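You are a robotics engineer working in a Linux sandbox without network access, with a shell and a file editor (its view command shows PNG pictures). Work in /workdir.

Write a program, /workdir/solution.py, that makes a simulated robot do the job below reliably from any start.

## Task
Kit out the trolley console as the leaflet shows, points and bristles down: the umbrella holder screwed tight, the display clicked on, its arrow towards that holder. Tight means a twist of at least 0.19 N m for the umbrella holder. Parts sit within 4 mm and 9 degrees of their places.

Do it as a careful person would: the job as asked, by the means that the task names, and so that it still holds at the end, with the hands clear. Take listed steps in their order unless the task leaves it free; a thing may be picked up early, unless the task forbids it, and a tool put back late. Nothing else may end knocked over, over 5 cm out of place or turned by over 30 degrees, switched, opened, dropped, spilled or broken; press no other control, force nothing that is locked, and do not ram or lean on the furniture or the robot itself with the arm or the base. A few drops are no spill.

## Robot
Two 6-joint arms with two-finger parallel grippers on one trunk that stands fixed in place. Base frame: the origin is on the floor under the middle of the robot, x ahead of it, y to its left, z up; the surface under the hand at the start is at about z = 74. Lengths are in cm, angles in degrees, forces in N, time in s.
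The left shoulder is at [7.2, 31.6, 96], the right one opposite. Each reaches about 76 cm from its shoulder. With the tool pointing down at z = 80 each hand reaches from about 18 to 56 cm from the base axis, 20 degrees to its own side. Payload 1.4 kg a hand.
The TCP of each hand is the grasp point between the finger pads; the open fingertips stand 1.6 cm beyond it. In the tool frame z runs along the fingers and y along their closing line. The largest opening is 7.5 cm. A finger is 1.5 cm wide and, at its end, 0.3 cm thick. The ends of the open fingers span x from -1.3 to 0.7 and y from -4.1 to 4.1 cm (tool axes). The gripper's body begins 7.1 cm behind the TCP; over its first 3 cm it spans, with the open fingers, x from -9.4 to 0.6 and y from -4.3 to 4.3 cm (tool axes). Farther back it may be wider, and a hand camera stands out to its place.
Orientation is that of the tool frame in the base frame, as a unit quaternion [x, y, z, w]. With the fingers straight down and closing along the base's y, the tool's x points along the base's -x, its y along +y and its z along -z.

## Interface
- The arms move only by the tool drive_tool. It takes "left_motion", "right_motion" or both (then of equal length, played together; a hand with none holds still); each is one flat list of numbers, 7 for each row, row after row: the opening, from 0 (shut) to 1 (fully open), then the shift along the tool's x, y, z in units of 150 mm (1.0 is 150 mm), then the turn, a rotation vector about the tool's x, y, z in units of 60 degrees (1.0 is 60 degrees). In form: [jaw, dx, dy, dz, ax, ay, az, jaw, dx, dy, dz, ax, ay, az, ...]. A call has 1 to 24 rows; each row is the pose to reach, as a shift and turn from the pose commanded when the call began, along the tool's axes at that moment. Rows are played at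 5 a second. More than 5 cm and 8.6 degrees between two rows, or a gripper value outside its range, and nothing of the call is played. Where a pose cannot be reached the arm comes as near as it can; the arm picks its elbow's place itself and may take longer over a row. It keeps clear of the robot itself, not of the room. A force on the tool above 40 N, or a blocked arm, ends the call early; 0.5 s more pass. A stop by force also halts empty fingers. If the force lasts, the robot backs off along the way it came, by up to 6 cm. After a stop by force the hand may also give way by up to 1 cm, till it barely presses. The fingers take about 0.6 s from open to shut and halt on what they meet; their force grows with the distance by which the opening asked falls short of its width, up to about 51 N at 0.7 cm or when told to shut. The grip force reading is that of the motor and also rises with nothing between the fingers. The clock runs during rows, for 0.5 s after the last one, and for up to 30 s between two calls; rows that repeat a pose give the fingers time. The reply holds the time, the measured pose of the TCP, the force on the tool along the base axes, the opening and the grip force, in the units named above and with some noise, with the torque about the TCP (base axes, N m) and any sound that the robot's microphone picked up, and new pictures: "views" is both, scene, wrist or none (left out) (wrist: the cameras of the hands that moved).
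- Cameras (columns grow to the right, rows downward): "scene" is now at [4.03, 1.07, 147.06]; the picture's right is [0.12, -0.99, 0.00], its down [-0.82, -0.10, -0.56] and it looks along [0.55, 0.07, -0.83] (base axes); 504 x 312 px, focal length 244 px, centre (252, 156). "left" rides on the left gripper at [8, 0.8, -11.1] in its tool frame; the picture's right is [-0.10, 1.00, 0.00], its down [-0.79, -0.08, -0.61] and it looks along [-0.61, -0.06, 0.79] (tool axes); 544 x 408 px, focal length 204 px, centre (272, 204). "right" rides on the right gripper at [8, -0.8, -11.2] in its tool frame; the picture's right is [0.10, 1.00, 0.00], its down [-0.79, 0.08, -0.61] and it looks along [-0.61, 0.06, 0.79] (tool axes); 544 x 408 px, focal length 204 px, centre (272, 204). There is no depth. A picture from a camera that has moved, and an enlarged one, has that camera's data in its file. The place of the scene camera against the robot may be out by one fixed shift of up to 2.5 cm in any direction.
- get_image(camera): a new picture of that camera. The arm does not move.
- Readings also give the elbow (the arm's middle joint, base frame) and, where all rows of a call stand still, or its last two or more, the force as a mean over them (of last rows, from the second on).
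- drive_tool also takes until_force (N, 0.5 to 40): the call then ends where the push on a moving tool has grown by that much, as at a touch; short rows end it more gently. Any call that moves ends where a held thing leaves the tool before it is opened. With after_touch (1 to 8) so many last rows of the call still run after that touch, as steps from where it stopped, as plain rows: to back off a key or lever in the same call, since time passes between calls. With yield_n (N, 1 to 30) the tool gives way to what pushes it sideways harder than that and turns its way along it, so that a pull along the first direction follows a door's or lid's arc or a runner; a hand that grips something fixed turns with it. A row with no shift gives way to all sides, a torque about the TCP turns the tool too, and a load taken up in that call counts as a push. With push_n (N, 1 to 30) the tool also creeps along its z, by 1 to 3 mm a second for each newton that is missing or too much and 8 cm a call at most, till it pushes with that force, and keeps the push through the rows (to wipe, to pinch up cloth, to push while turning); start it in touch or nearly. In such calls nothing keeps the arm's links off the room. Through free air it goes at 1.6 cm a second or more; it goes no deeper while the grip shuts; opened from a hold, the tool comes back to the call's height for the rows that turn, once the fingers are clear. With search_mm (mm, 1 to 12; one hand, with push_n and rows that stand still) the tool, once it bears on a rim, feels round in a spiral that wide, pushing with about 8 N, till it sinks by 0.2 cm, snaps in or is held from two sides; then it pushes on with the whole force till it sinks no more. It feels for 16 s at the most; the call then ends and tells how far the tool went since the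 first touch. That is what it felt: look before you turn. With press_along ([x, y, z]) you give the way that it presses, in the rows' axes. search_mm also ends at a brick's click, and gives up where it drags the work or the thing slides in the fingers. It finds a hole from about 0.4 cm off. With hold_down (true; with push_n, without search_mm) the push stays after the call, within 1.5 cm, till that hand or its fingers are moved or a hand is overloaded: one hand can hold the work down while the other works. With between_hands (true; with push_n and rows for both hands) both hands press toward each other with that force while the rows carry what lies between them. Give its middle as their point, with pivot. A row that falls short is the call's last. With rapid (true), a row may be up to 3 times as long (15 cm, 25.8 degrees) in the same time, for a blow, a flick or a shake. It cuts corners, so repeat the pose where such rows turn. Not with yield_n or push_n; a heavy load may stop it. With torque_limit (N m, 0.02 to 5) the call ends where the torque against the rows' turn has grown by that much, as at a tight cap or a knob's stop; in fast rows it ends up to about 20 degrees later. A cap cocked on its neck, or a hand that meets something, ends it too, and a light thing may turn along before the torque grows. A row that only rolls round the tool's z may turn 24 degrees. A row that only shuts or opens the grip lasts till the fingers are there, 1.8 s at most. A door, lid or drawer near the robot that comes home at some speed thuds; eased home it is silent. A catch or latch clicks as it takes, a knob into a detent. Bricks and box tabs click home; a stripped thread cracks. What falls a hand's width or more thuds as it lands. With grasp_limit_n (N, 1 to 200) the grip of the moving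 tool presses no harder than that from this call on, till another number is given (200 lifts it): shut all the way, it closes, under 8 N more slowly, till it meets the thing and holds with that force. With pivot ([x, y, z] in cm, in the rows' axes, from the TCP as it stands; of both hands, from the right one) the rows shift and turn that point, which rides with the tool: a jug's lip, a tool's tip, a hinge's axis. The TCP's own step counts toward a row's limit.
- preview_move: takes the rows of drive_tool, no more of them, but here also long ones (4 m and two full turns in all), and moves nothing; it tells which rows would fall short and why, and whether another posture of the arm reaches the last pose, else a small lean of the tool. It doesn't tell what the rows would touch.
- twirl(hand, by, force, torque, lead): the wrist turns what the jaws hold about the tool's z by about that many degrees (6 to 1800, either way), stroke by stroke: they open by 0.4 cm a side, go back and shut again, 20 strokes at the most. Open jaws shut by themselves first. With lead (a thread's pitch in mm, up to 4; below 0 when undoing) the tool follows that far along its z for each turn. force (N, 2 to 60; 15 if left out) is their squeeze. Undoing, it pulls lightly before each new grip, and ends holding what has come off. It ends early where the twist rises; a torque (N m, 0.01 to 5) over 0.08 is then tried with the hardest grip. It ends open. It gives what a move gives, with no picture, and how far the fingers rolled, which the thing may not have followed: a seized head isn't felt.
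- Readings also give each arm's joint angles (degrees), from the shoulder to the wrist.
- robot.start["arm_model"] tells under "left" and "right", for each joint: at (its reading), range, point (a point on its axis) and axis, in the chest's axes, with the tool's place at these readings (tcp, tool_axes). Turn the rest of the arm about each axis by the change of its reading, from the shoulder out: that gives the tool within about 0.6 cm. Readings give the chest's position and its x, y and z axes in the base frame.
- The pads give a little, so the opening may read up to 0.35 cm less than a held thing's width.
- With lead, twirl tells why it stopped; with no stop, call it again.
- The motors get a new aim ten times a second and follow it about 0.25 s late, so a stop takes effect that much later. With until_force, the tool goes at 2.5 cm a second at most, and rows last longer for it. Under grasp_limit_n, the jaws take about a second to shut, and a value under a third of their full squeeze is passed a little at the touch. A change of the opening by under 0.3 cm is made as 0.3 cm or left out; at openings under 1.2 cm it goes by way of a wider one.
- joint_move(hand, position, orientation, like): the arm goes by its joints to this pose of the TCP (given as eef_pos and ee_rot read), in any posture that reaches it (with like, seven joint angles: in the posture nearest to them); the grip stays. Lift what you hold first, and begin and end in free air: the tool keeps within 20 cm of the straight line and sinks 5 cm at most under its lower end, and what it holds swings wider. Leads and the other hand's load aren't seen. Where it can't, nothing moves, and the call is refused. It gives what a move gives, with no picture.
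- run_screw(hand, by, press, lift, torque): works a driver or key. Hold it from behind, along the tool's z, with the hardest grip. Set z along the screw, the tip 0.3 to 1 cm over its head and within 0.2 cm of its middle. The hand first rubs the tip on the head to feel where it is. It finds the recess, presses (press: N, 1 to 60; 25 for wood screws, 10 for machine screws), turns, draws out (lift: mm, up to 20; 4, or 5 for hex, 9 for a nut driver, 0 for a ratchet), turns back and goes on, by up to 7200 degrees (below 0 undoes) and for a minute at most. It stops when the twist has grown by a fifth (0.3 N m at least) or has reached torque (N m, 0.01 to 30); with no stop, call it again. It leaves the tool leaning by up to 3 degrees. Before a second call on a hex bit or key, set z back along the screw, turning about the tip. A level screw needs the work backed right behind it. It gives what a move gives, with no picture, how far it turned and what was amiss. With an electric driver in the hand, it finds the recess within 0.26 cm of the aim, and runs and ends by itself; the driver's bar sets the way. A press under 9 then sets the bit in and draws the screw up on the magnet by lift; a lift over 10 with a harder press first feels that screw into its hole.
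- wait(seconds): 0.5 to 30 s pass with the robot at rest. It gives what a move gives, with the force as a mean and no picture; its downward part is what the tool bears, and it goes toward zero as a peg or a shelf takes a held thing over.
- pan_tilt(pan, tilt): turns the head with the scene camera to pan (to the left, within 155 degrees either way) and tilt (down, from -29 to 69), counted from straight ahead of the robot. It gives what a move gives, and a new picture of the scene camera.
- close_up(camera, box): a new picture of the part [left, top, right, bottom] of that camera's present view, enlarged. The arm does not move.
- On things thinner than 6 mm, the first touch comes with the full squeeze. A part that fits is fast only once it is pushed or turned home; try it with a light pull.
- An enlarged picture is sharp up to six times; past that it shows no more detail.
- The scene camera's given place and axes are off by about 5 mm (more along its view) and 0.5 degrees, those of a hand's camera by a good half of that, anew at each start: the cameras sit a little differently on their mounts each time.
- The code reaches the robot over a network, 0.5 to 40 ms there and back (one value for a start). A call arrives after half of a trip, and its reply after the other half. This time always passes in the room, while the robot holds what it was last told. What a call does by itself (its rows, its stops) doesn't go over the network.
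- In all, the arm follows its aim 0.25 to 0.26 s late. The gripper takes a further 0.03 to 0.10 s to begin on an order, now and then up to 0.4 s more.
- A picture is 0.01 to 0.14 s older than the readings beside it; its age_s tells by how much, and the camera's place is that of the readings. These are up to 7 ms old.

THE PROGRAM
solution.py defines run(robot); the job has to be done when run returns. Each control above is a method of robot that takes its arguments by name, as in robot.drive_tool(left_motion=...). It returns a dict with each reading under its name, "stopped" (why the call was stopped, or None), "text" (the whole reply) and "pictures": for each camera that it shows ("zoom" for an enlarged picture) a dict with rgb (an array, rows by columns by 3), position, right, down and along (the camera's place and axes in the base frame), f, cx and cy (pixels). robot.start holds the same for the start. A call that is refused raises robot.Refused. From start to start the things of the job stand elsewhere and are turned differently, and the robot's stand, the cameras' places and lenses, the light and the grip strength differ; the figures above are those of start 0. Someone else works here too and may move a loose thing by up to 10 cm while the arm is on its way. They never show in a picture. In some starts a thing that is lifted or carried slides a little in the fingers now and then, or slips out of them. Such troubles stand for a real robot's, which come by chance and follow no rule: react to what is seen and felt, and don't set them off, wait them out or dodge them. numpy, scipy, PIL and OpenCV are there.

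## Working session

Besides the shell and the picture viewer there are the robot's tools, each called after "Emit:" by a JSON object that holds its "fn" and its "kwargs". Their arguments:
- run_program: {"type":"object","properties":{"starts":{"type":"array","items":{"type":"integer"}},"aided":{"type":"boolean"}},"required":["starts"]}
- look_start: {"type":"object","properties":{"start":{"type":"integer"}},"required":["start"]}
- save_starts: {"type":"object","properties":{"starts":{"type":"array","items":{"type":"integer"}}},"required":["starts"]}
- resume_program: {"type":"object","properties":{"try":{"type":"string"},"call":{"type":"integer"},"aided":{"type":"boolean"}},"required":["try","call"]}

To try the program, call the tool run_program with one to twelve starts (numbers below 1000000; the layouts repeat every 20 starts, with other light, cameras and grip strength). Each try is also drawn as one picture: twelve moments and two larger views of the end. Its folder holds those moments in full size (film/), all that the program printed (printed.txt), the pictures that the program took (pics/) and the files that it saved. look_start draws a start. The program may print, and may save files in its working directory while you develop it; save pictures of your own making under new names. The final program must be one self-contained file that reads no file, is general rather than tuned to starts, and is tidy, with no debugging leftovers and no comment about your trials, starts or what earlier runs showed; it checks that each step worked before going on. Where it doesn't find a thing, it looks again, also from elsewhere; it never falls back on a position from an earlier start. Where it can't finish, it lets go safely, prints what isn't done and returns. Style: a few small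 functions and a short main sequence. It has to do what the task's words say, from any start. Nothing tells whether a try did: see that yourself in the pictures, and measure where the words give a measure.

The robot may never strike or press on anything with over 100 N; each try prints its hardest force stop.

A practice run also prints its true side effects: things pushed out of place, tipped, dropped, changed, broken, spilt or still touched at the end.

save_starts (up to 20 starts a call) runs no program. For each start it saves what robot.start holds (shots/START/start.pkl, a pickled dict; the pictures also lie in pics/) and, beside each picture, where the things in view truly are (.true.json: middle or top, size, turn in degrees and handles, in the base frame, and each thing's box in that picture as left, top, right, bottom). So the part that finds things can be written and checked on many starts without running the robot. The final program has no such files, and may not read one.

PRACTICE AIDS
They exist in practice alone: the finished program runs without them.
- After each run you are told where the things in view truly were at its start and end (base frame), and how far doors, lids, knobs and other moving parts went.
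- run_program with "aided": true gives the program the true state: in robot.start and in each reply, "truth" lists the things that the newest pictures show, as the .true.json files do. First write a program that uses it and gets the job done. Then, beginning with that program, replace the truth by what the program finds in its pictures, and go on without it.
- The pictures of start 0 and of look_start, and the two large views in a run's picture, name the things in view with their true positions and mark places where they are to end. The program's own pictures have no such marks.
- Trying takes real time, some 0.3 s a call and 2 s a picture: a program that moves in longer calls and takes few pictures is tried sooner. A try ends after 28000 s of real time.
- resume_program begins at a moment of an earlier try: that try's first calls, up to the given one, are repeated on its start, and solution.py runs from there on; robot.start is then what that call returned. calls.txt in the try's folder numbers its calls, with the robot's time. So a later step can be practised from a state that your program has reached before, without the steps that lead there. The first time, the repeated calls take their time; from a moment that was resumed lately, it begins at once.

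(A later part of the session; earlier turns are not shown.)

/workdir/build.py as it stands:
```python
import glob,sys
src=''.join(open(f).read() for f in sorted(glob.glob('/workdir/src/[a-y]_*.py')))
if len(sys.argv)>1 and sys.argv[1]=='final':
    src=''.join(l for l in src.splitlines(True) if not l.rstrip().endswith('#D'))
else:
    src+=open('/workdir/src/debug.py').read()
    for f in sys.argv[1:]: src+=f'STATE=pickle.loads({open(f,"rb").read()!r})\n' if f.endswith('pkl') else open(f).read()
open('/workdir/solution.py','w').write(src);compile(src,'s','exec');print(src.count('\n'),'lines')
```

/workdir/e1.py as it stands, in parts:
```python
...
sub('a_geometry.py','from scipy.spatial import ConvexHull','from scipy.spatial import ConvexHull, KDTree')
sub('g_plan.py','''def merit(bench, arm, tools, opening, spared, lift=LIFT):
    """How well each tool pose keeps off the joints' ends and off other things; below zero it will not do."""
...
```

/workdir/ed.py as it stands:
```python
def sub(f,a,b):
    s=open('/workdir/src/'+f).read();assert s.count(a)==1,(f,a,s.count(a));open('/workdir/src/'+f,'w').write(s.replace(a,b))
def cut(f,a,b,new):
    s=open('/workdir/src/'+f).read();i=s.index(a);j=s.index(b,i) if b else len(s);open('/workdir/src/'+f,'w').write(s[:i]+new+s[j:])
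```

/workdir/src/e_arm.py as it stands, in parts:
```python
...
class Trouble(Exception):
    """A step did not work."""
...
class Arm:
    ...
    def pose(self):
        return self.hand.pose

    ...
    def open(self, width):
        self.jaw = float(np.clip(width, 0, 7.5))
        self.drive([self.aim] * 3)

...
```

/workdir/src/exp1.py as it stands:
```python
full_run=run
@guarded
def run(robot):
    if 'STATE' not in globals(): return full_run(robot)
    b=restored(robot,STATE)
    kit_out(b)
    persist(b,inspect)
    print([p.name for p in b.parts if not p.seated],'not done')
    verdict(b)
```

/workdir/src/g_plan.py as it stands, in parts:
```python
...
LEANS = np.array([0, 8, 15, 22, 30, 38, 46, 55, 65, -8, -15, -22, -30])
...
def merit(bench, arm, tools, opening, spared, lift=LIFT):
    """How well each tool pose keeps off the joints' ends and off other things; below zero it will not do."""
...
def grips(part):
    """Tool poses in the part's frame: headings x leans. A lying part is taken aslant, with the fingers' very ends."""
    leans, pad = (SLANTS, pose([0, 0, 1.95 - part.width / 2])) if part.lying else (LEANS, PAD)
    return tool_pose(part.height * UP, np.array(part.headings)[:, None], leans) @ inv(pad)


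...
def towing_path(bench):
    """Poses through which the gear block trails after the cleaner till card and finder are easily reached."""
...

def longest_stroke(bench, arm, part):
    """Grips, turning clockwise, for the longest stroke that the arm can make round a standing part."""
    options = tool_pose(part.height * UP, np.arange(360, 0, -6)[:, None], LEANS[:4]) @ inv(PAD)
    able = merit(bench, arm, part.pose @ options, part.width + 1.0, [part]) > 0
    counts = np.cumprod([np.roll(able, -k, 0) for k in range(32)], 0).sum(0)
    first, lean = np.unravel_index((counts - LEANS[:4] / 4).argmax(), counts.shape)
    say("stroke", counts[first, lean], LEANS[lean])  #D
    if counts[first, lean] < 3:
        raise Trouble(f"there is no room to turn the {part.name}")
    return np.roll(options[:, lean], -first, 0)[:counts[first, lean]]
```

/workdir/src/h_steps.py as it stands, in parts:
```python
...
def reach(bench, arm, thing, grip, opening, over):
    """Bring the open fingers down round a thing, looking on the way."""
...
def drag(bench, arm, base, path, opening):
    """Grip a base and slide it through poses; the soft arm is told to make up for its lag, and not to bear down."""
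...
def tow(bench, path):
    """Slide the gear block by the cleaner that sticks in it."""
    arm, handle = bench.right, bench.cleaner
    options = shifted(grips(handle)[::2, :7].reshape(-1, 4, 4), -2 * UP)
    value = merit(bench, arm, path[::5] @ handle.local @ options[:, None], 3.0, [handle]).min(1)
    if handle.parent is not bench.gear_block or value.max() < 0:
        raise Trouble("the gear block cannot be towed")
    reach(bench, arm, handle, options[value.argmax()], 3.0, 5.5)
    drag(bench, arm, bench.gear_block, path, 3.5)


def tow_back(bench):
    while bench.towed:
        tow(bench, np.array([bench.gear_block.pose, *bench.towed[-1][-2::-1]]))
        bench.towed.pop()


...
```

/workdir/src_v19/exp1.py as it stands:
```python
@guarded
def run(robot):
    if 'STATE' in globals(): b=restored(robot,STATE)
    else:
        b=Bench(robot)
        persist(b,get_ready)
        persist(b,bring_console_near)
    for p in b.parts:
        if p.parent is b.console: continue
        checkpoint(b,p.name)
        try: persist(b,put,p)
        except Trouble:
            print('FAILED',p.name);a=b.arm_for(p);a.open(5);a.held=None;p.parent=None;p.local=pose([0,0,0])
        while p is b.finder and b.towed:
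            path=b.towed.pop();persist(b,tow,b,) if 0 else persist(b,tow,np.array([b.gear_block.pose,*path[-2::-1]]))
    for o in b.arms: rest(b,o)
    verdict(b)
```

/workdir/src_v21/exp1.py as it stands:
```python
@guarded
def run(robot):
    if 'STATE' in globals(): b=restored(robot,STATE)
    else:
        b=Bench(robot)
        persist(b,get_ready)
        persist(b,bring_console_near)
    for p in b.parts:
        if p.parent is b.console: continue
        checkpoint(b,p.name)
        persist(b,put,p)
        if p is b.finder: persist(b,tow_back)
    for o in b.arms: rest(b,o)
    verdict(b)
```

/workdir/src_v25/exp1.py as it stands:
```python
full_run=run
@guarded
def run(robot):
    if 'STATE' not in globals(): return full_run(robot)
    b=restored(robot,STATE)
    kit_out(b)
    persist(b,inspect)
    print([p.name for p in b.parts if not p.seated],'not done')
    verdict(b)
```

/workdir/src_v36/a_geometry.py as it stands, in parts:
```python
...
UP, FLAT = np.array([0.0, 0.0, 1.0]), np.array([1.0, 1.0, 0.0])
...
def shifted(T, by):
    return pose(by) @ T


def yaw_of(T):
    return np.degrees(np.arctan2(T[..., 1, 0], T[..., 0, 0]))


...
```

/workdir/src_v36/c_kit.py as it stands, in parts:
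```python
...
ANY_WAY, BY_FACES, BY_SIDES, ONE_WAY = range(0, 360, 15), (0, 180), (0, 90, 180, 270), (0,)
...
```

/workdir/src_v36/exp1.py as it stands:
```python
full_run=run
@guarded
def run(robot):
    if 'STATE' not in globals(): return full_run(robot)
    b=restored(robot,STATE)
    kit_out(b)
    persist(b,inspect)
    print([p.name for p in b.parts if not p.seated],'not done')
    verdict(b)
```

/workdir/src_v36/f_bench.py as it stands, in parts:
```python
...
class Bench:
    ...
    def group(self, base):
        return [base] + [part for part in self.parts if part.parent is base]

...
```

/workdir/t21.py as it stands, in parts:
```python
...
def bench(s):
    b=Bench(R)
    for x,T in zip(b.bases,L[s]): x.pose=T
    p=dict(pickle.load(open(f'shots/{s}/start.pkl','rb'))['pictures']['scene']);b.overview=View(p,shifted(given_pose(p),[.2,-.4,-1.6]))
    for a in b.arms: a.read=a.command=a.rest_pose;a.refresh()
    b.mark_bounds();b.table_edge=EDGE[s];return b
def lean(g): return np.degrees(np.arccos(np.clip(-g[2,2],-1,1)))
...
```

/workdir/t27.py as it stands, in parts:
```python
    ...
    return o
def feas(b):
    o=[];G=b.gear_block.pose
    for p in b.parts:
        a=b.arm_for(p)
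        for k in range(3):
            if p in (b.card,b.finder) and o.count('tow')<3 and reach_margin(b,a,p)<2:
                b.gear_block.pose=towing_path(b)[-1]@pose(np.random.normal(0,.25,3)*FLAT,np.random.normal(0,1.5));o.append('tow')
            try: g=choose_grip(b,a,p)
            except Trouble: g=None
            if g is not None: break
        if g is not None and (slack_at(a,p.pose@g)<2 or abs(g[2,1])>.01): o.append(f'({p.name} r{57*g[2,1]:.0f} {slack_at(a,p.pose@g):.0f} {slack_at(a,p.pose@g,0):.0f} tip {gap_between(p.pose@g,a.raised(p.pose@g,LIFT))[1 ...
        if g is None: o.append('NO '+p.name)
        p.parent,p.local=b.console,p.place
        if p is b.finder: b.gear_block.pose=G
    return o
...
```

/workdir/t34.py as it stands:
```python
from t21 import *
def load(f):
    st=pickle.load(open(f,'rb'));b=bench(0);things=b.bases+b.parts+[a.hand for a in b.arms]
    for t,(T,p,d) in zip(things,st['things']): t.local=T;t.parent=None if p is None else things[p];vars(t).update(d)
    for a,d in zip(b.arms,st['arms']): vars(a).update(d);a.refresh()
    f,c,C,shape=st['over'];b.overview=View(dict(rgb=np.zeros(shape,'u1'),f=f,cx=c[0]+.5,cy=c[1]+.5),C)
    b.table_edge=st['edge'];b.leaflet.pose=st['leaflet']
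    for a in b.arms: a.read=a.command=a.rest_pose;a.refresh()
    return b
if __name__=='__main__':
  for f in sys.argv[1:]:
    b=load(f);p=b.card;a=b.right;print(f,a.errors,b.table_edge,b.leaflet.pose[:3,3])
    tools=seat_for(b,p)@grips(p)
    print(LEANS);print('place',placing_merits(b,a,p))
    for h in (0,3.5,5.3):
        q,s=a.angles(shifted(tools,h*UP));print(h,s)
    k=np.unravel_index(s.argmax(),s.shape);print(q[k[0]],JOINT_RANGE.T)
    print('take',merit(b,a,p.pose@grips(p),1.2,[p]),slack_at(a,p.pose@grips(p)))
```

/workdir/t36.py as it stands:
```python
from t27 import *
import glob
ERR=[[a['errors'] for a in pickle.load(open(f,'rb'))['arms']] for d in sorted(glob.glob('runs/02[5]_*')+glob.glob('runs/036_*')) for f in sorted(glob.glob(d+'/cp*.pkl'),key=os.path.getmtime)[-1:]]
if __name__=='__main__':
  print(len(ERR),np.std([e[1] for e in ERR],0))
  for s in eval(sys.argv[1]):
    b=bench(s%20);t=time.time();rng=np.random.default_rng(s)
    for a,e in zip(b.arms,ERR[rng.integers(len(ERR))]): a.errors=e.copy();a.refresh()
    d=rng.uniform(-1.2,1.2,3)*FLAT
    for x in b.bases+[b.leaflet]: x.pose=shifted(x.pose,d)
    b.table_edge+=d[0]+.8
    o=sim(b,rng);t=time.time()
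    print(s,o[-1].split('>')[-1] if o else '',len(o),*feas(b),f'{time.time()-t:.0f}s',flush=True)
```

Emit:
{"fn": "run_program", "kwargs": {"starts": [55,56,49,43,83,85,103,75], "aided": true}}

```text
start 55: the program ran to its end; ended at 1113 s after 869 calls; force stops 0; side effects: none; picture: runs/037_start55/film.png
truly, at the start (base frame, cm): trolley console middle [65.5, -4.0, 76.4], turned -20.0 degrees; match ball middle [63.9, 21.5, 78.0], turned -176.0 degrees; match ball middle [63.1, 33.9, 78.0], turned -126.0 degrees; match ball middle [63.5, 27.7, 78.0], turned -76.0 degrees; long tee middle [46.3, 33.2, 77.9], turned -86.0 degrees; long tee middle [46.9, 24.4, 77.9], turned -86.0 degrees; long tee middle [47.1, 20.0, 77.9], turned -86.0 degrees; long tee middle [51.0, 29.1, 77.9], turned -86.0 degrees; short tee middle [46.6, 28.8, 77.1], turned -86.0 degrees; short tee middle [50.8, 33.5, 77.1], turned -86.0 degrees; score pencil middle [51.3, 24.8, 78.9], turned -86.0 degrees; marker pen middle [51.6, 20.3, 79.2], turned -86.0 degrees; marker chip middle [57.0, 22.9, 76.4], turned -86.0 degrees; marker chip middle [56.4, 31.8, 76.4], turned -86.0 degrees; pitch fork middle [53.1, -26.0, 78.2], turned -89.0 degrees; groove cleaner middle [53.1, -31.0, 78.9], turned -89.0 degrees
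truly, at the end (base frame, cm): trolley console middle [48.1, -2.6, 76.4], turned -95.0 degrees; match ball middle [43.7, 8.1, 78.1], turned 168.0 degrees; match ball middle [49.0, 7.4, 78.1], turned -119.0 degrees; match ball middle [54.4, 7.0, 78.1], turned -174.0 degrees; long tee middle [41.7, 0.6, 78.3], turned 24.0 degrees; long tee middle [41.5, -2.2, 78.3], turned 24.0 degrees; long tee middle [41.2, -5.0, 78.3], turned -125.0 degrees; long tee middle [42.0, 3.4, 78.3], turned 24.0 degrees; short tee middle [40.8, -10.5, 77.5], turned -80.0 degrees; short tee middle [41.1, -7.8, 77.5], turned -125.0 degrees; score pencil middle [49.6, 2.9, 79.2], turned -125.0 degrees; marker pen middle [53.5, 2.4, 79.6], turned -80.0 degrees; marker chip middle [45.4, 1.6, 78.0], turned -95.0 degrees; marker chip middle [44.9, -4.4, 78.0], turned -94.0 degrees; pitch fork middle [41.3, -13.3, 78.6], turned 88.0 degrees; groove cleaner middle [44.7, -9.6, 79.4], turned -71.0 degrees

start 56: the program ran to its end; ended at 1156 s after 917 calls; force stops 0; side effects: none; picture: runs/037_start56/film.png
truly, at the start (base frame, cm): trolley console middle [50.7, 3.9, 76.4], turned 89.0 degrees; match ball middle [62.0, 38.5, 78.0], turned -146.0 degrees; match ball middle [55.1, 48.8, 78.0], turned -96.0 degrees; match ball middle [58.5, 43.6, 78.0], turned -46.0 degrees; long tee middle [40.9, 39.8, 77.9], turned -56.0 degrees; long tee middle [45.8, 32.5, 77.9], turned -56.0 degrees; long tee middle [48.2, 28.8, 77.9], turned -56.0 degrees; long tee middle [47.1, 38.7, 77.9], turned -56.0 degrees; short tee middle [43.3, 36.2, 77.1], turned -56.0 degrees; short tee middle [44.6, 42.3, 77.1], turned -56.0 degrees; score pencil middle [49.4, 35.0, 78.9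], turned -56.0 degrees; marker pen middle [51.9, 31.3, 79.2], turned -56.0 degrees; marker chip middle [55.3, 36.2, 76.4], turned -56.0 degrees; marker chip middle [50.3, 43.7, 76.4], turned -56.0 degrees; pitch fork middle [46.7, -16.8, 78.2], turned -96.0 degrees; groove cleaner middle [46.0, -21.8, 78.9], turned -96.0 degrees
truly, at the end (base frame, cm): trolley console middle [40.6, 2.7, 76.4], turned -88.0 degrees; match ball middle [34.9, 12.6, 78.1], turned -149.0 degrees; match ball middle [40.3, 12.9, 78.1], turned -158.0 degrees; match ball middle [45.6, 13.0, 78.1], turned -93.0 degrees; long tee middle [34.0, 5.1, 78.3], turned -74.0 degrees; long tee middle [34.1, 2.3, 78.3], turned -74.0 degrees; long tee middle [34.1, -0.5, 78.3], turned -44.0 degrees; long tee middle [33.8, 7.9, 78.3], turned -74.0 degrees; short tee middle [34.3, -6.0, 77.5], turned -163.0 degrees; short tee middle [34.2, -3.2, 77.5], turned -134.0 degrees; score pencil middle [41.7, 8.2, 79.3], turned -74.0 degrees; marker pen middle [45.5, 8.4, 79.6], turned -59.0 degrees; marker chip middle [37.5, 6.5, 78.0], turned -89.0 degrees; marker chip middle [37.6, 0.5, 78.0], turned -88.0 degrees; pitch fork middle [35.0, -8.7, 78.6], turned -90.0 degrees; groove cleaner middle [38.0, -4.6, 79.4], turned -14.0 degrees

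start 49: the program ran to its end; ended at 1158 s after 900 calls; force stops 0; side effects: none; picture: runs/037_start49/film.png
truly, at the start (base frame, cm): trolley console middle [60.2, -2.2, 76.4], turned 90.0 degrees; match ball middle [59.5, 19.7, 78.0], turned 151.0 degrees; match ball middle [65.6, 30.5, 78.0], turned -159.0 degrees; match ball middle [62.6, 25.1, 78.0], turned -109.0 degrees; long tee middle [51.2, 39.1, 77.9], turned -119.0 degrees; short tee middle [55.1, 36.9, 77.1], turned -119.0 degrees; score pencil middle [50.7, 29.3, 78.9], turned -119.0 degrees; marker pen middle [48.6, 25.4, 79.2], turned -119.0 degrees; marker chip middle [54.5, 24.6, 76.4], turned -119.0 degrees; marker chip middle [58.9, 32.4, 76.4], turned -119.0 degrees; pitch fork middle [40.2, -30.1, 78.2], turned -73.0 degrees; groove cleaner middle [41.6, -34.9, 78.9], turned -73.0 degrees; laser finder middle [51.6, -28.0, 81.5], turned -73.0 degrees; score card middle [60.6, -33.2, 79.9], turned -73.0 degrees; distance display middle [44.3, -40.3, 77.2], turned -73.0 degrees; umbrella holder middle [51.3, -38.2, 81.1], turned -73.0 degrees
truly, at the end (base frame, cm): trolley console middle [43.7, -4.0, 76.4], turned -93.0 degrees; match ball middle [38.8, 6.5, 78.1], turned 177.0 degrees; match ball middle [44.2, 6.1, 78.1], turned -133.0 degrees; match ball middle [49.7, 5.8, 78.1], turned 116.0 degrees; long tee middle [37.1, -1.0, 78.3], turned -17.0 degrees; long tee middle [37.1, -3.8, 78.3], turned -18.0 degrees; long tee middle [36.9, -6.6, 78.3], turned -168.0 degrees; long tee middle [37.3, 1.8, 78.3], turned -18.0 degrees; short tee middle [36.7, -12.2, 77.5], turned 116.0 degrees; short tee middle [36.8, -9.4, 77.5], turned 72.0 degrees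; score pencil middle [45.1, 1.5, 79.3], turned -18.0 degrees; marker pen middle [48.9, 1.3, 79.6], turned -123.0 degrees; marker chip middle [40.9, -0.2, 78.0], turned 87.0 degrees; marker chip middle [40.6, -6.2, 78.0], turned 88.0 degrees; pitch fork middle [37.3, -15.0, 78.6], turned 87.0 degrees; groove cleaner middle [40.5, -11.1, 79.4], turned -128.0 degrees

start 43: the program ran to its end; ended at 1083 s after 889 calls; force stops 0; side effects: none; picture: runs/037_start43/film.png
truly, at the start (base frame, cm): trolley console middle [64.1, -7.3, 76.4], turned -162.0 degrees; match ball middle [61.0, 12.2, 78.0], turned 172.0 degrees; match ball middle [62.7, 24.5, 78.0], turned -138.0 degrees; match ball middle [61.9, 18.3, 78.0], turned -88.0 degrees; long tee middle [46.1, 27.1, 77.9], turned -98.0 degrees; long tee middle [44.9, 18.4, 77.9], turned -98.0 degrees; long tee middle [44.3, 14.0, 77.9], turned -98.0 degrees; long tee middle [49.9, 22.1, 77.9], turned -98.0 degrees; short tee middle [45.5, 22.7, 77.1], turned -98.0 degrees; short tee middle [50.5, 26.5, 77.1], turned -98.0 degrees; score pencil middle [49.3, 17.9, 78.9], turned -98.0 degrees; marker pen middle [48.8, 13.4, 79.2], turned -98.0 degrees; marker chip middle [54.5, 14.8, 76.4], turned -98.0 degrees; marker chip middle [55.7, 23.7, 76.4], turned -98.0 degrees; pitch fork middle [47.4, -31.9, 78.2], turned -81.0 degrees; groove cleaner middle [48.1, -36.9, 78.9], turned -81.0 degrees
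truly, at the end (base frame, cm): trolley console middle [48.4, -4.5, 76.4], turned -94.0 degrees; match ball middle [43.7, 6.0, 78.1], turned 176.0 degrees; match ball middle [49.1, 5.6, 78.1], turned -89.0 degrees; match ball middle [54.5, 5.4, 78.1], turned -159.0 degrees; long tee middle [41.9, -1.3, 78.3], turned 56.0 degrees; long tee middle [41.8, -4.1, 78.3], turned -94.0 degrees; long tee middle [41.6, -6.8, 78.3], turned -94.0 degrees; long tee middle [42.2, 1.6, 78.3], turned 56.0 degrees; short tee middle [41.2, -12.5, 77.5], turned -79.0 degrees; short tee middle [41.4, -9.7, 77.5], turned -19.0 degrees; score pencil middle [50.0, 0.9, 79.3], turned -79.0 degrees; marker pen middle [53.8, 0.6, 79.6], turned -49.0 degrees; marker chip middle [45.6, -0.3, 78.0], turned -95.0 degrees; marker chip middle [45.3, -6.5, 78.0], turned 86.0 degrees; pitch fork middle [41.6, -15.2, 78.6], turned 85.0 degrees; groove cleaner middle [45.1, -11.5, 79.4], turned -70.0 degrees

start 83: the program ran to its end; ended at 1116 s after 906 calls; force stops 0; side effects: none; picture: runs/037_start83/film.png
truly, at the start (base frame, cm): trolley console middle [64.1, -7.3, 76.4], turned -162.0 degrees; match ball middle [61.0, 12.2, 78.0], turned 172.0 degrees; match ball middle [62.7, 24.5, 78.0], turned -138.0 degrees; match ball middle [61.9, 18.3, 78.0], turned -88.0 degrees; long tee middle [46.1, 27.1, 77.9], turned -98.0 degrees; long tee middle [44.9, 18.4, 77.9], turned -98.0 degrees; long tee middle [44.3, 14.0, 77.9], turned -98.0 degrees; long tee middle [49.9, 22.1, 77.9], turned -98.0 degrees; short tee middle [45.5, 22.7, 77.1], turned -98.0 degrees; short tee middle [50.5, 26.5, 77.1], turned -98.0 degrees; score pencil middle [49.3, 17.9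, 78.9], turned -98.0 degrees; marker pen middle [48.8, 13.4, 79.2], turned -98.0 degrees; marker chip middle [54.5, 14.8, 76.4], turned -98.0 degrees; marker chip middle [55.7, 23.7, 76.4], turned -98.0 degrees; pitch fork middle [47.4, -31.9, 78.2], turned -81.0 degrees; groove cleaner middle [48.1, -36.9, 78.9], turned -81.0 degrees
truly, at the end (base frame, cm): trolley console middle [48.5, -4.4, 76.4], turned -95.0 degrees; match ball middle [43.9, 6.2, 78.1], turned -125.0 degrees; match ball middle [49.2, 5.8, 78.1], turned -105.0 degrees; match ball middle [54.6, 5.2, 78.1], turned -115.0 degrees; long tee middle [42.2, -1.1, 78.3], turned -19.0 degrees; long tee middle [41.8, -3.9, 78.3], turned -169.0 degrees; long tee middle [41.7, -6.8, 78.3], turned -154.0 degrees; long tee middle [42.3, 1.6, 78.3], turned -19.0 degrees; short tee middle [41.3, -12.4, 77.5], turned -94.0 degrees; short tee middle [41.5, -9.6, 77.5], turned -92.0 degrees; score pencil middle [50.0, 1.0, 79.2], turned -94.0 degrees; marker pen middle [54.0, 0.7, 79.6], turned -140.0 degrees; marker chip middle [45.9, -0.3, 78.0], turned -94.0 degrees; marker chip middle [45.3, -6.5, 78.0], turned 85.0 degrees; pitch fork middle [41.6, -15.1, 78.6], turned 84.0 degrees; groove cleaner middle [45.2, -11.4, 79.4], turned -21.0 degrees

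start 85: the program ran to its end; ended at 967 s after 781 calls; force stops 0; side effects: none; picture: runs/037_start85/film.png
truly, at the start (base frame, cm): trolley console middle [52.0, -3.8, 76.4], turned -5.0 degrees; match ball middle [62.9, 12.9, 78.0], turned 173.0 degrees; match ball middle [64.3, 25.2, 78.0], turned -137.0 degrees; match ball middle [63.6, 19.1, 78.0], turned -87.0 degrees; long tee middle [47.7, 27.6, 77.9], turned -97.0 degrees; long tee middle [46.7, 18.9, 77.9], turned -97.0 degrees; long tee middle [46.1, 14.5, 77.9], turned -97.0 degrees; short tee middle [47.2, 23.2, 77.1], turned -97.0 degrees; short tee middle [52.2, 27.1, 77.1], turned -97.0 degrees; score pencil middle [51.1, 18.4, 78.9], turned -97.0 degrees; marker pen middle [50.6, 14.0, 79.2], turned -97.0 degrees; marker chip middle [56.3, 15.5, 76.4], turned -97.0 degrees; marker chip middle [57.4, 24.4, 76.4], turned -97.0 degrees; pitch fork middle [38.5, -21.8, 78.2], turned -103.0 degrees; groove cleaner middle [37.3, -26.6, 78.9], turned -103.0 degrees; laser finder middle [49.4, -25.7, 81.5], turned -103.0 degrees
truly, at the end (base frame, cm): trolley console middle [41.4, -2.8, 76.4], turned -104.0 degrees; match ball middle [38.6, 8.4, 78.1], turned 170.0 degrees; match ball middle [43.8, 7.1, 78.1], turned -144.0 degrees; match ball middle [49.1, 6.0, 78.1], turned -137.0 degrees; long tee middle [35.6, 1.4, 78.3], turned -14.0 degrees; long tee middle [34.9, -1.2, 78.3], turned -16.0 degrees; long tee middle [34.3, -4.1, 78.3], turned -164.0 degrees; long tee middle [36.3, 4.0, 78.3], turned -14.0 degrees; short tee middle [33.0, -9.5, 77.5], turned -179.0 degrees; short tee middle [33.6, -6.8, 77.5], turned -135.0 degrees; score pencil middle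 [43.9, 2.3, 79.3], turned -14.0 degrees; marker pen middle [47.5, 1.4, 79.6], turned -119.0 degrees; marker chip middle [39.4, 1.7, 78.0], turned -104.0 degrees; marker chip middle [37.9, -4.3, 78.0], turned 76.0 degrees; pitch fork middle [33.0, -12.2, 78.6], turned -104.0 degrees; groove cleaner middle [36.9, -9.1, 79.4], turned -73.0 degrees

start 103: the program ran to its end; ended at 1090 s after 974 calls; force stops 0; side effects: none; picture: runs/037_start103/film.png
truly, at the start (base frame, cm): trolley console middle [64.1, -7.3, 76.4], turned -162.0 degrees; match ball middle [61.0, 12.2, 78.0], turned 172.0 degrees; match ball middle [62.7, 24.5, 78.0], turned -138.0 degrees; match ball middle [61.9, 18.3, 78.0], turned -88.0 degrees; long tee middle [46.1, 27.1, 77.9], turned -98.0 degrees; long tee middle [44.9, 18.4, 77.9], turned -98.0 degrees; long tee middle [44.3, 14.0, 77.9], turned -98.0 degrees; long tee middle [49.9, 22.1, 77.9], turned -98.0 degrees; short tee middle [45.5, 22.7, 77.1], turned -98.0 degrees; short tee middle [50.5, 26.5, 77.1], turned -98.0 degrees; score pencil middle [49.3, 17.9, 78.9], turned -98.0 degrees; marker pen middle [48.8, 13.4, 79.2], turned -98.0 degrees; marker chip middle [54.5, 14.8, 76.4], turned -98.0 degrees; marker chip middle [55.7, 23.7, 76.4], turned -98.0 degrees; pitch fork middle [47.4, -31.9, 78.2], turned -81.0 degrees; groove cleaner middle [48.1, -36.9, 78.9], turned -81.0 degrees
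truly, at the end (base frame, cm): trolley console middle [48.6, -4.5, 76.4], turned -96.0 degrees; match ball middle [44.3, 6.2, 78.1], turned -126.0 degrees; match ball middle [49.5, 5.6, 78.1], turned -106.0 degrees; match ball middle [55.0, 5.0, 78.1], turned -116.0 degrees; long tee middle [42.3, -1.2, 78.3], turned -156.0 degrees; long tee middle [42.1, -4.0, 78.3], turned -156.0 degrees; long tee middle [41.8, -6.8, 78.3], turned -141.0 degrees; long tee middle [42.6, 1.6, 78.3], turned -156.0 degrees; short tee middle [41.2, -12.4, 77.5], turned -95.0 degrees; short tee middle [41.5, -9.6, 77.5], turned -95.0 degrees; score pencil middle [50.2, 0.8, 79.3], turned -141.0 degrees; marker pen middle [54.1, 0.4, 79.6], turned -141.0 degrees; marker chip middle [46.1, -0.3, 78.0], turned -96.0 degrees; marker chip middle [45.4, -6.5, 78.0], turned 84.0 degrees; pitch fork middle [41.4, -15.1, 78.6], turned 83.0 degrees; groove cleaner middle [45.1, -11.5, 79.4], turned -51.0 degrees

start 75: the program ran to its end; ended at 1104 s after 899 calls; force stops 0; side effects: none; picture: runs/037_start75/film.png
truly, at the start (base frame, cm): trolley console middle [65.5, -4.0, 76.4], turned -20.0 degrees; match ball middle [63.9, 21.5, 78.0], turned -176.0 degrees; match ball middle [63.1, 33.9, 78.0], turned -126.0 degrees; match ball middle [63.5, 27.7, 78.0], turned -76.0 degrees; long tee middle [46.3, 33.2, 77.9], turned -86.0 degrees; long tee middle [46.9, 24.4, 77.9], turned -86.0 degrees; long tee middle [47.1, 20.0, 77.9], turned -86.0 degrees; long tee middle [51.0, 29.1, 77.9], turned -86.0 degrees; short tee middle [46.6, 28.8, 77.1], turned -86.0 degrees; short tee middle [50.8, 33.5, 77.1], turned -86.0 degrees; score pencil middle [51.3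, 24.8, 78.9], turned -86.0 degrees; marker pen middle [51.6, 20.3, 79.2], turned -86.0 degrees; marker chip middle [56.4, 31.8, 76.4], turned -86.0 degrees; pitch fork middle [53.1, -26.0, 78.2], turned -89.0 degrees; groove cleaner middle [53.1, -31.0, 78.9], turned -89.0 degrees; laser finder middle [64.6, -27.2, 81.5], turned -89.0 degrees
truly, at the end (base frame, cm): trolley console middle [48.2, -3.1, 76.4], turned -95.0 degrees; match ball middle [43.6, 7.4, 78.1], turned 175.0 degrees; match ball middle [49.1, 7.0, 78.1], turned -165.0 degrees; match ball middle [54.5, 6.5, 78.1], turned -154.0 degrees; long tee middle [41.8, 0.1, 78.3], turned -110.0 degrees; long tee middle [41.7, -2.6, 78.3], turned -110.0 degrees; long tee middle [41.4, -5.4, 78.3], turned -80.0 degrees; long tee middle [42.1, 2.9, 78.3], turned -110.0 degrees; short tee middle [41.0, -11.0, 77.5], turned 115.0 degrees; short tee middle [41.2, -8.3, 77.5], turned -110.0 degrees; score pencil middle [49.8, 2.2, 79.3], turned -170.0 degrees; marker pen middle [53.7, 1.9, 79.6], turned -35.0 degrees; marker chip middle [45.6, 1.0, 78.0], turned -94.0 degrees; marker chip middle [45.0, -4.9, 78.0], turned -95.0 degrees; pitch fork middle [41.4, -13.8, 78.6], turned 85.0 degrees; groove cleaner middle [44.8, -10.1, 79.4], turned -74.0 degrees
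```

```bash
cd /workdir; N=6 W=150 ./sm 037 | head -60; grep -h -E "heading.* [0-9] 0$|^tow|Not done|kitted" runs/037_*/printed.txt | sed 's/  */ /g'; ls runs/037_start55/film runs/037_start55/pics | head -24; ls runs/037_start55/pics | tail -3; df -h /workdir | tail -1
```

```text
## 037_start103 pecks 1 1 1 1 1 0 0 1 1 1 1 1 1 1 1 1 1 1 1 0 1 1snap 1slid real 1406
score card cal [111] Trouble: the gear block cannot be towed
score card cal [111] Trouble: the gear block cannot be towed
score card cal [111] Trouble: the gear block cannot be towed
score card cal [111] Trouble: the gear block cannot be towed
score card cal [111] Trouble: the gear block cannot be towed
score card cal [111] Trouble: the gear block cannot be towed
## 037_start43 pecks 1 1 1 1 1 1 1 1 1 1 1 1 1 1 1 1 1 1 1 1snap 1slid real 1407
long tee 4 [353] VERDICT ? ? 1 1 1 ? ? 1 1 0 2 1 1 0 0 1 0 1 2
## 037_start49 pecks 1 1 1 1 1 1 1 1 1 1 1 1 1 1 1 1 1 1 1 1snap 2slid real 1458
orange ball ca [61] TEXT 240 left hand out of reach, approached as far as the arm can: row 1 (row 1: the arm can't take that pose from this posture; short by 0.4 cm an
long tee 4 [346] VERDICT ? ? 2 1 1 ? 1 1 1 2 1 1 2 ? 0 1 0 1 1
## 037_start55 pecks 1 1 1 1 1 1 1 1 1 1 1 1 1 1 1 1 1 1 1 1snap 1slid real 1433
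long tee 4 [344] VERDICT ? ? 1 2 1 ? 0 1 2 1 2 1 2 ? 1 1 1 1 0
## 037_start56 pecks 3 1 1 1 1 2 1 1 1 1 1 1 1 1 1 1 2 1 1 1snap 3slid real 1420
long tee 4 [357] VERDICT ? ? 1 1 1 ? 1 1 1 1 1 1 0 ? 1 1 1 1 0
## 037_start75 pecks 1 1 1 1 1 4 1 1 1 1 1 1 1 2 1 1 1 1 1 1snap 2slid real 1405
long tee 4 [349] VERDICT ? ? 1 1 1 ? ? 1 1 1 1 1 1 1 1 0 1 1 0
## 037_start83 pecks 1 1 1 1 1 1 1 1 1 1 1 1 1 1 1 1 1 1 1 1snap 1slid real 1483
long tee 4 [358] VERDICT ? ? 2 1 1 ? ? 1 2 2 1 1 0 1 1 0 1 1 1
## 037_start85 pecks 1 1 1 1 1 1 1 1 1 1 1 1 1 1 1 1 1 1 1 1snap 1slid real 1289
long tee 4 [334] VERDICT ? ? 2 0 1 ? 0 1 1 1 1 1 1 ? 0 0 2 0 1
tow [-12 6 0] 17.95 2.00 -4.96
tow [-12 6 0] 17.98 2.00 -4.96
tow [-12 6 0] 17.98 2.00 -4.96
tow [-12 6 0] 17.97 2.00 -4.96
tow [-12 6 0] 17.98 2.00 -4.96
tow [-12 6 0] 17.98 2.00 -4.96
tow [-12 6 0] 17.98 2.00 -4.96
tow [-12 6 0] 17.98 2.00 -4.96
tow [-12 6 0] 17.98 2.00 -4.96
tow [-12 6 0] 17.98 2.00 -4.96
tow [-12 6 0] 17.98 2.00 -4.96
tow [-12 6 0] 17.97 2.00 -4.96
tow [-12 6 0] 17.98 2.00 -4.96
tow [-12 6 0] 17.98 2.00 -4.96
tow [-12 6 0] 17.97 2.00 -4.96
tow [-12 6 0] 17.98 2.00 -4.96
score card heading 0 lean 0.00 merit -1.00 0 0
score card heading 0 lean 0.00 merit -1.00 2 0
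score card heading 0 lean 0.00 merit -1.00 4 0
score card heading 0 lean 0.00 merit -1.00 0 0
score card heading 0 lean 0.00 merit -1.00 2 0
score card heading 0 lean 0.00 merit -1.00 4 0
score card heading 0 lean 0.00 merit -1.00 0 0
score card heading 0 lean 0.00 merit -1.00 2 0
score card heading 0 lean 0.00 merit -1.00 4 0
score card heading 0 lean 0.00 merit -1.00 0 0
score card heading 0 lean 0.00 merit -1.00 2 0
score card heading 0 lean 0.00 merit -1.00 4 0
score card heading 0 lean 0.00 merit -1.00 0 0
score card heading 0 lean 0.00 merit -1.00 2 0
score card heading 0 lean 0.00 merit -1.00 4 0
score card heading 0 lean 0.00 merit -1.00 0 0
score card heading 0 lean 0.00 merit -1.00 2 0
score card heading 0 lean 0.00 merit -1.00 4 0
score card heading 0 lean 0.00 merit -1.00 0 0
score card heading 0 lean 0.00 merit -1.00 2 0
score card heading 0 lean 0.00 merit -1.00 4 0
score card heading 0 lean 0.00 merit -1.00 0 0
score card heading 0 lean 0.00 merit -1.00 2 0
score card heading 0 lean 0.00 merit -1.00 4 0
laser finder heading 0 lean 0.00 merit -1.00 0 0
laser finder heading 180 lean 8.00 merit 127.80 2 0
laser finder heading 0 lean 0.00 merit -1.00 0 0
laser finder heading 0 lean 0.00 merit -1.00 2 0
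laser finder heading 180 lean 15.00 merit 127.57 4 0
Not done: score card
tow [-10 8 0] 21.16 2.00 -3.72
The console is kitted out.
tow [-6 4 0] 26.13 1.80 -2.16
The console is kitted out.
tow [-14 6 0] 3.52 0.11 -3.61
The console is kitted out.
tow [-8 0 0] 27.70 1.55 6.17
The console is kitted out.
tow [-16 2 0] -0.74 2.00 -4.83
score card heading 180 lean 30.00 merit 121.51 0 0
The console is kitted out.
tow [-10 8 0] 16.46 2.00 -3.79
The console is kitted out.
The console is kitted out.
runs/037_start55/film:
00_0s.png
01_40s.png
02_87s.png
03_134s.png
04_190s.png
05_276s.png
06_426s.png
07_586s.png
08_762s.png
09_901s.png
10_1052s.png
11_1113s.png

runs/037_start55/pics:
000_left.json
000_left.png
000_right.json
000_right.png
000_scene.json
000_scene.png
005_scene.json
005_scene.png
006_zoom.json
923_scene.png
924_zoom.json
924_zoom.png
/dev/vda        252G  9.8G   72G  13% /
```

```bash
cd /workdir && ./lg 103 037 | grep -E '=====' | sed -n '6,8p'; N=22 W=200 X='route|^tow|cannot be|refind|\] look' ./pt 103 "laser finder" 037; cat > t38.py <<'E'
from t34 import *
import glob
f=sorted(glob.glob('runs/037_start103/cp*.pkl'),key=lambda f:int(f.split('cp')[1][:-4]))[5]
b=load(f);a=b.right;h=b.cleaner;print(f,a.errors,b.gear_block.pose[:2,3],h.pose[:3,3],b.table_edge)
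path=towing_path(b)
G=shifted(grips(h),-2*UP)
for lift in (3.5,0):
  v=np.array([merit(b,a,T@h.local@G,3.0,[h],lift) for T in path[::5]])
  print(LEANS)
  for k,hd in enumerate(ANY_WAY):
    if v[:,k].min(0).max()>-1.5: print(hd,v[:,k].min(0).round(1))
print((v>0).sum((1,2)))
E
python3 t38.py | sed 's/  */ /g'
```

```text
===== score card call 321 clock 490.70
===== laser finder call 355 clock 499.20
===== marker pen call 387 clock 499.20
===== laser finder call 355 clock 499.20
===== laser finder call 850 clock 975.90
laser finder heading 0 lean .00 merit -1.00 0 3.50
laser finder heading 0 lean .00 merit -1.00 0 0
laser finder heading 180 lean 8.00 merit 127.80 2 0
 [315] waiting laser finder .82 162 [-. -. . . . .24]
 reach 4.20 [.06 -.02 .01 .16 .2 -.08] [-9.2 -1.1 -1.]
 reach 0 [.09 .36 .14 -.25 -.16 .2] [1.1 .5 .5]
 reach 0 [.14 .25 .2 -.14 -.33 .32] [-8.6 -.9 -.1]
 reach 0 [.29 -.69 .1 1.74 .24 -.2] [-4.6 -.8 -.2]
 reach 0 [.2 -.81 .05 2.13 .23 -.2] [-1.6 .2 .9]
 reach 0 [.21 -.51 .24 1.5 .09 -.08] [1.9 .8 -1.3]
gripped 3.75 53.70
 [322] laser finder .65 552 [.1 -.32 -.06 1. -.68 .14]
lifted 3.75 [1.1 -.9 -2.5] [-.61 .08 -.18]
Trouble: the place of the laser finder is out of reach
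Trouble: the place of the laser finder is out of reach
Trouble: the place of the laser finder is out of reach
Trouble: the place of the laser finder is out of reach
 [324] seated laser finder .17 331 [-. .01 .16 -1.27 .06 .01]
 [325] raised laser finder .20 324 [-.01 -.07 -.71 2.52 -.11 -.2]
 [326] raised laser finder .19 334 [.02 -.01 -.2 4.32 .98 .65]
runs/037_start103/cp321.pkl [ 0.21 1.06 -2.23 6.18 1.26 -2.23 -0.04 -0.07 -0.07 -0.23 0.07 -0.15 -0. -0.01 -0.01] [ 57.62 -35.22] [ 48.86 -36.25 74.4 ] 38.58247765820761
[ 0 8 15 22 30 38 46 55 65 -8 -15 -22 -30]
0 [ -0.6 -0.6 -0.6 -0.6 -0.6 -0.6 -1. -10.4 -23.6 19.6 19.8 -0.6 -0.6]
15 [-0.7 -0.7 -0.6 -0.6 -0.6 -0.6 -0.6 19.8 -2.5 -0.7 -0.7 -0.7 -9.2]
30 [ -0.7 -0.7 -0.7 -0.7 -0.7 -0.7 -0.6 -0.6 -0.7 -0.7 -0.7 -10.1 -34.9]
45 [ -0.7 -0.7 -0.7 -0.7 -0.7 -0.7 -0.7 -0.7 -0.7 -0.7 -1. -26.3 -50.4]
60 [ -0.7 -0.7 -0.7 -0.7 -0.7 -0.7 -0.7 -0.7 -0.7 -0.7 -7. -33.7 -59.2]
75 [ -0.7 -0.7 -0.7 -0.7 -0.7 -0.7 -0.7 -0.7 -6.2 -0.7 -9.4 -35.2 -60.9]
90 [ -0.7 -0.7 -0.7 -0.7 -0.7 -0.7 -0.7 -1. -8.1 -0.7 -4. -30.7 -55.6]
105 [ -0.7 -0.7 -0.7 -0.7 -0.7 -0.7 -0.7 -0.7 -5.4 -0.7 -0.8 -21.5 -45.5]
120 [ -0.7 -0.7 -0.7 -0.7 -0.7 -0.7 -0.7 -0.7 -0.7 -0.7 -0.7 -5.4 -31.2]
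135 [-0.7 -0.7 -0.7 -0.7 -0.7 -0.7 -0.7 -0.7 -0.7 -0.7 -0.7 -0.7 -6.8]
150 [-0.7 -0.7 -0.7 -0.7 -0.7 -0.6 -0.6 -0.6 -0.6 -0.7 -0.7 -0.7 -0.7]
165 [ -0.7 -0.7 -0.7 -0.6 -0.6 -0.6 -0.6 -2.2 -14. -0.6 -0.7 -0.7 -0.7]
180 [ -0.6 -0.6 -0.6 -0.6 -0.6 -4.8 -10.9 -18.8 -42.8 -0.6 -0.6 -0.6 19.7]
195 [ -1. -3.3 -6.4 -9.9 -14.3 -19.2 -24.6 -48.7 -74.2 -0.6 -0.6 -0.7 -0.7]
330 [ -0.7 -3.1 -7.5 -12.2 -17.7 -23.6 -29.8 -37.1 -45.5 -0.6 -0.6 -0.6 -0.6]
345 [ -0.6 -0.7 -0.7 -0.7 -3. -9.6 -16.8 -25.7 -36.7 -0.6 -0.6 -0.6 -0.6]
[ 0 8 15 22 30 38 46 55 65 -8 -15 -22 -30]
0 [ -0.6 -0.6 -0.6 -0.6 -0.6 -0.6 -1. -10.4 -23.6 19.6 19.8 -0.6 -0.6]
15 [-0.7 -0.7 -0.6 -0.6 -0.6 -0.6 -0.6 19.8 -2.5 -0.7 -0.7 -0.7 -1.9]
30 [ -0.7 -0.7 -0.7 -0.7 -0.7 -0.7 -0.6 -0.6 -0.7 -0.7 -0.7 -1. -27.8]
45 [ -0.7 -0.7 -0.7 -0.7 -0.7 -0.7 -0.7 -0.7 -0.7 -0.7 -0.7 -18.2 -43.4]
60 [ -0.7 -0.7 -0.7 -0.7 -0.7 -0.7 -0.7 -0.7 -0.7 -0.7 -0.7 -25.7 -52.3]
75 [ -0.7 -0.7 -0.7 -0.7 -0.7 -0.7 -0.7 -0.7 -6.2 -0.7 -0.8 -27.2 -54.1]
90 [ -0.7 -0.7 -0.7 -0.7 -0.7 -0.7 -0.7 -1. -8.1 -0.7 -0.7 -22.6 -48.7]
105 [ -0.7 -0.7 -0.7 -0.7 -0.7 -0.7 -0.7 -0.7 -5.4 -0.7 -0.7 -13.4 -38.5]
120 [ -0.7 -0.7 -0.7 -0.7 -0.7 -0.7 -0.7 -0.7 -0.7 -0.7 -0.7 -0.8 -24. ]
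135 [-0.7 -0.7 -0.7 -0.7 -0.7 -0.7 -0.7 -0.7 -0.7 -0.7 -0.7 -0.7 -1. ]
150 [-0.7 -0.7 -0.7 -0.7 -0.7 -0.6 -0.6 -0.6 -0.6 -0.7 -0.7 -0.7 -0.7]
165 [ -0.7 -0.7 -0.7 -0.6 -0.6 -0.6 -0.6 -2.2 -14. -0.6 -0.7 -0.7 -0.7]
180 [ -0.6 -0.6 -0.6 -0.6 -0.6 -4.8 -10.9 -18.8 -37.4 -0.6 -0.6 -0.6 19.7]
195 [ -1. -3.3 -6.4 -9.9 -14.3 -19.2 -24.6 -42. -69.4 -0.6 -0.6 -0.7 -0.7]
330 [ -0.7 -3.1 -7.5 -12.2 -17.7 -23.6 -29.8 -37.1 -45.5 -0.6 -0.6 -0.6 -0.6]
345 [ -0.6 -0.7 -0.7 -0.7 -3. -9.6 -16.8 -25.7 -36.7 -0.6 -0.6 -0.6 -0.6]
[154 78 58 184]
```

```bash
cd /workdir && python3 - <<'E'
from ed import *
cut('h_steps.py','''    arm, handle = bench.right, bench.cleaner
''','def tow_back','''    reach(bench, bench.right, bench.cleaner, towing_grip(bench, path), 3.0, 5.5)
    drag(bench, bench.right, bench.gear_block, path, 3.5)


''')
sub('g_plan.py','def longest_stroke(','''def towing_grip(bench, path):
    """A low grip on the cleaner that serves all along the gear block's path."""
    block, arm, handle = bench.gear_block, bench.right, bench.cleaner
    options = shifted(grips(handle)[::2, :7].reshape(-1, 4, 4), -2 * UP)
    on_the_way = merit(bench, arm, path[5::5] @ handle.local @ options[:, None], 3.0, bench.group(block)).min(1)
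    value = np.minimum(merit(bench, arm, handle.pose @ options, 3.0, [handle]), on_the_way)
    if handle.parent is not block or value.max() < 0:
        raise Trouble("the gear block cannot be towed")
    return options[value.argmax()]


def longest_stroke(''')
s=open('t27.py').read()
s=s.replace("b.gear_block.pose=towing_path(b)[-1]@pose(np.random.normal(0,.25,3)*FLAT,np.random.normal(0,1.5));o.append('tow')","P=towing_path(b);tg(b,P,o);b.towed.append(P);o.append('tow')")
s=s.replace("        if p is b.finder: b.gear_block.pose=G","""        while p is b.finder and b.towed: tg(b,np.array([b.gear_block.pose,*b.towed.pop()[-2::-1]]),o)""")
s=s.replace("def feas(b):","""def tg(b,P,o):
    try: g=towing_grip(b,P);o.append(f'h{yaw_of(g)+180:.0f}/{lean(g):.0f}')
    except Trouble: o.append('NOTOW')
    b.gear_block.pose=P[-1]@pose(np.random.normal(0,.25,3)*FLAT,np.random.normal(0,1.5))
def feas(b):""")
open('t27.py','w').write(s)
E
(timeout 560 python3 t36.py '[3+20*k for k in range(60,70)]+[15+20*k for k in range(60,64)]+[1100,1101,1106,1107]' > /tmp/o1 &  timeout 560 python3 t36.py '[1100+l for l in (9,10,11,12,13,16,18,19,20,21,26,27,30,31,32,36,38,39)]' > /tmp/o2; wait); cat /tmp/o1 /tmp/o2 | grep -v '^24 '
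```

```text
1203 (49,-6,-93) 1 h360/0 tow h360/0 2s
1223 (50,-6,-97) 1 h360/0 tow (score card r-2 -14 4 tip 2) h360/0 2s
1243 (49,-6,-94) 1 h360/0 tow h360/0 2s
1263 (48,-4,-97) 1 h360/0 tow h360/0 2s
1283 (49,-6,-96) 1 h360/0 tow (score card r0 -11 7 tip 2) h360/0 (blue chip r-4 7 13 tip 0) (red chip r2 1 10 tip 1) 2s
1303 (48,-6,-94) 1 h360/0 tow h360/0 3s
1323 (50,-4,-93) 1 h360/0 tow (score card r-4 -10 7 tip 2) h360/0 2s
1343 (49,-5,-94) 1 h360/0 tow (score card r0 -12 3 tip 3) h360/0 2s
1363 (48,-7,-96) 1 h360/0 tow h360/0 2s
1383 (50,-5,-96) 1 h360/0 tow h360/0 2s
1215 (48,-3,-95) 1 h360/0 tow h360/0 2s
1235 (47,-3,-94) 1 h360/0 tow h360/0 2s
1255 (48,-3,-94) 1 h360/0 tow h360/0 3s
1275 (48,-3,-93) 1 h360/0 tow h360/0 3s
1100 (38,3,-95) 1 h360/0 tow h360/0 3s
1101 (46,-2,-96) 1 h360/0 tow h360/0 2s
1106 (46,-3,-94) 2 h360/0 tow h360/0 3s
1107 (45,-3,-96) 1 h30/0 tow h30/0 3s
1109 (41,-3,-95) 2 h360/0 tow h360/0 3s
1110 (44,-3,-94) 1 h360/0 tow h360/0 3s
1111 (43,-2,-94) 1 h360/0 tow h360/0 3s
1112 (41,-11,-95) 1 h360/0 tow h360/0 4s
1113 (41,-3,-97) 1 1s
1116 (40,4,-93) 1 h360/0 tow h360/0 4s
1118 (44,-3,-97) 2 h360/0 tow h360/0 3s
1119 (44,-3,-94) 1 h360/0 tow h360/0 3s
1120 (38,3,-95) 1 h360/0 tow h360/0 3s
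1121 (47,-1,-94) 1 h360/0 tow h360/0 2s
1126 (45,-3,-96) 2 h30/0 tow h30/0 3s
1127 (45,-3,-97) 2 h30/0 tow h30/0 3s
1130 (44,-2,-95) 1 h360/0 tow h360/0 4s
1131 (41,-1,-95) 1 h360/0 tow h360/0 3s
1132 (40,-10,-96) 1 h360/0 tow h360/0 4s
1136 (40,4,-104) 1 h360/0 tow h360/0 3s
1138 (43,-3,-92) 2 h360/0 tow h360/0 2s
1139 (43,-3,-95) 1 h360/0 tow h360/0 2s
```

```bash
cd /workdir && for f in $(grep -l "left the tool" runs/*/printed.txt); do echo $f $(awk '/^=====/{p=$2" "$3" "$4} /left the tool/{print p; }' $f) '|' $(grep -E "Not done|kitted|not done" $f | cut -c1-60); done; grep -l "long tee 4 call" runs/*/printed.txt | wc -l; for f in runs/03[67]*/printed.txt; do awk -v f=$f '/^=====/{p=$2" "$3" "$4} /SLID/{print substr(f,6,12),p,$0}' $f; done | sed 's/  */ /g' | cut -c1-110 | head -40
```

```text
runs/021_start38/printed.txt display call 183 |
runs/029_start43/printed.txt short tee 1 |
runs/036_start55/printed.txt laser finder call | Not done: score card
48
036_start42/ score pencil call SLID 0.75 0.87 [ 0.19 -0. 0.08 -0.1 -1.43 -0. ]
036_start42/ short tee 2 SLID 0.74 0.87 [ 0.04 -0.11 -0.11 -1.56 -1.56 0.13]
036_start42/ long tee 3 SLID 0.69 0.76 [ 0.02 -0.1 -0.19 -1.13 -0.24 0.09]
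036_start48/ score pencil call SLID 0.79 0.89 [ 0.14 0.06 0.05 0.67 -1.53 -0.02]
036_start49/ groove cleaner call SLID 0.64 0.75 [ 0.12 -0.03 -0.1 -0.06 -1.92 0.09]
036_start49/ short tee 2 SLID 0.80 0.86 [-0.01 -0.09 -0.01 -1.44 -0.23 0.12]
036_start55/ groove cleaner call SLID 0.71 0.79 [ 0.14 -0.02 -0.22 -0.03 -1.71 0.04]
036_start55/ short tee 2 SLID 0.74 0.93 [ 0.08 -0.04 -0.1 -1.1 1.04 0.16]
036_start56/ groove cleaner call SLID 0.65 0.70 [ 0.1 -0.03 0.1 -0.39 -2.19 0.07]
036_start58/ score pencil call SLID 0.75 0.83 [ 0.13 -0. 0.12 -0.23 -1.33 0.05]
036_start63/ umbrella holder call SLID 0.58 0.64 [-0.1 0.01 -0.01 -0.06 0.93 -0.19]
036_start63/ score pencil call SLID 0.56 0.65 [ 0.08 -0.01 0.14 -0.03 -1.13 -0.02]
036_start65/ score pencil call SLID 0.76 0.88 [ 0.13 -0.01 0.11 -0.18 -1.81 -0.01]
036_start65/ long tee 4 SLID 0.72 0.80 [-0.13 -0.03 0.16 -0.28 0.32 0. ]
036_start66/ score card call SLID 0.61 0.73 [-0.23 0.01 0.06 0.05 -1.28 0.2 ]
036_start66/ score card call SLID 0.67 0.91 [ 0.22 -0.03 -0.31 -0.22 0.11 -0.09]
036_start66/ blue chip call SLID 0.80 0.85 [ 0.04 -0. 0.19 -0.56 -0.17 -0.17]
036_start72/ groove cleaner call SLID 0.63 0.71 [ 0.21 0. -0.07 0.1 -2.15 -0.01]
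037_start103 score pencil call SLID 0.68 0.85 [ 0.22 0.01 -0.05 0.17 -2.03 0.01]
037_start43/ red chip call SLID 0.74 0.82 [ 0.07 -0.01 0.18 0.11 0.06 -0.08]
037_start49/ score pencil call SLID 0.75 0.82 [ 0.19 0.03 0.01 -0.12 -1.7 0.07]
037_start49/ short tee 1 SLID 0.76 0.81 [ 0.04 -0.07 -0.02 -1.34 -0.16 0.22]
037_start55/ score pencil call SLID 0.57 0.67 [ 0.18 0.04 0.01 0.69 -2.2 -0.12]
037_start56/ red chip call SLID 0.74 0.82 [ 0.11 -0.02 0.28 -0.11 0.56 0.16]
037_start56/ red chip call SLID 0.72 0.85 [-0.12 0.01 -0.19 -0.4 -0.11 -0.29]
037_start56/ long tee 4 SLID 0.62 0.69 [-0.13 -0.07 0.18 -0.95 0.17 0.04]
037_start75/ score pencil call SLID 0.71 0.80 [-0.14 0.08 0.2 0.24 1.78 -0.05]
037_start75/ groove cleaner call SLID 0.72 0.81 [ 0.16 -0.01 -0.19 -0.01 -1.46 0.03]
037_start83/ groove cleaner call SLID 0.71 0.78 [ 0.22 -0.03 -0.12 -0.13 -2.15 0.04]
037_start85/ score pencil call SLID 0.65 0.77 [ 0.11 0. 0.1 -0.18 -1.89 -0. ]
```

```bash
cd /workdir && python3 build.py src/exp1.py && rm -rf runs/00*/pics runs/01*/pics
```

```text
1656 lines
```

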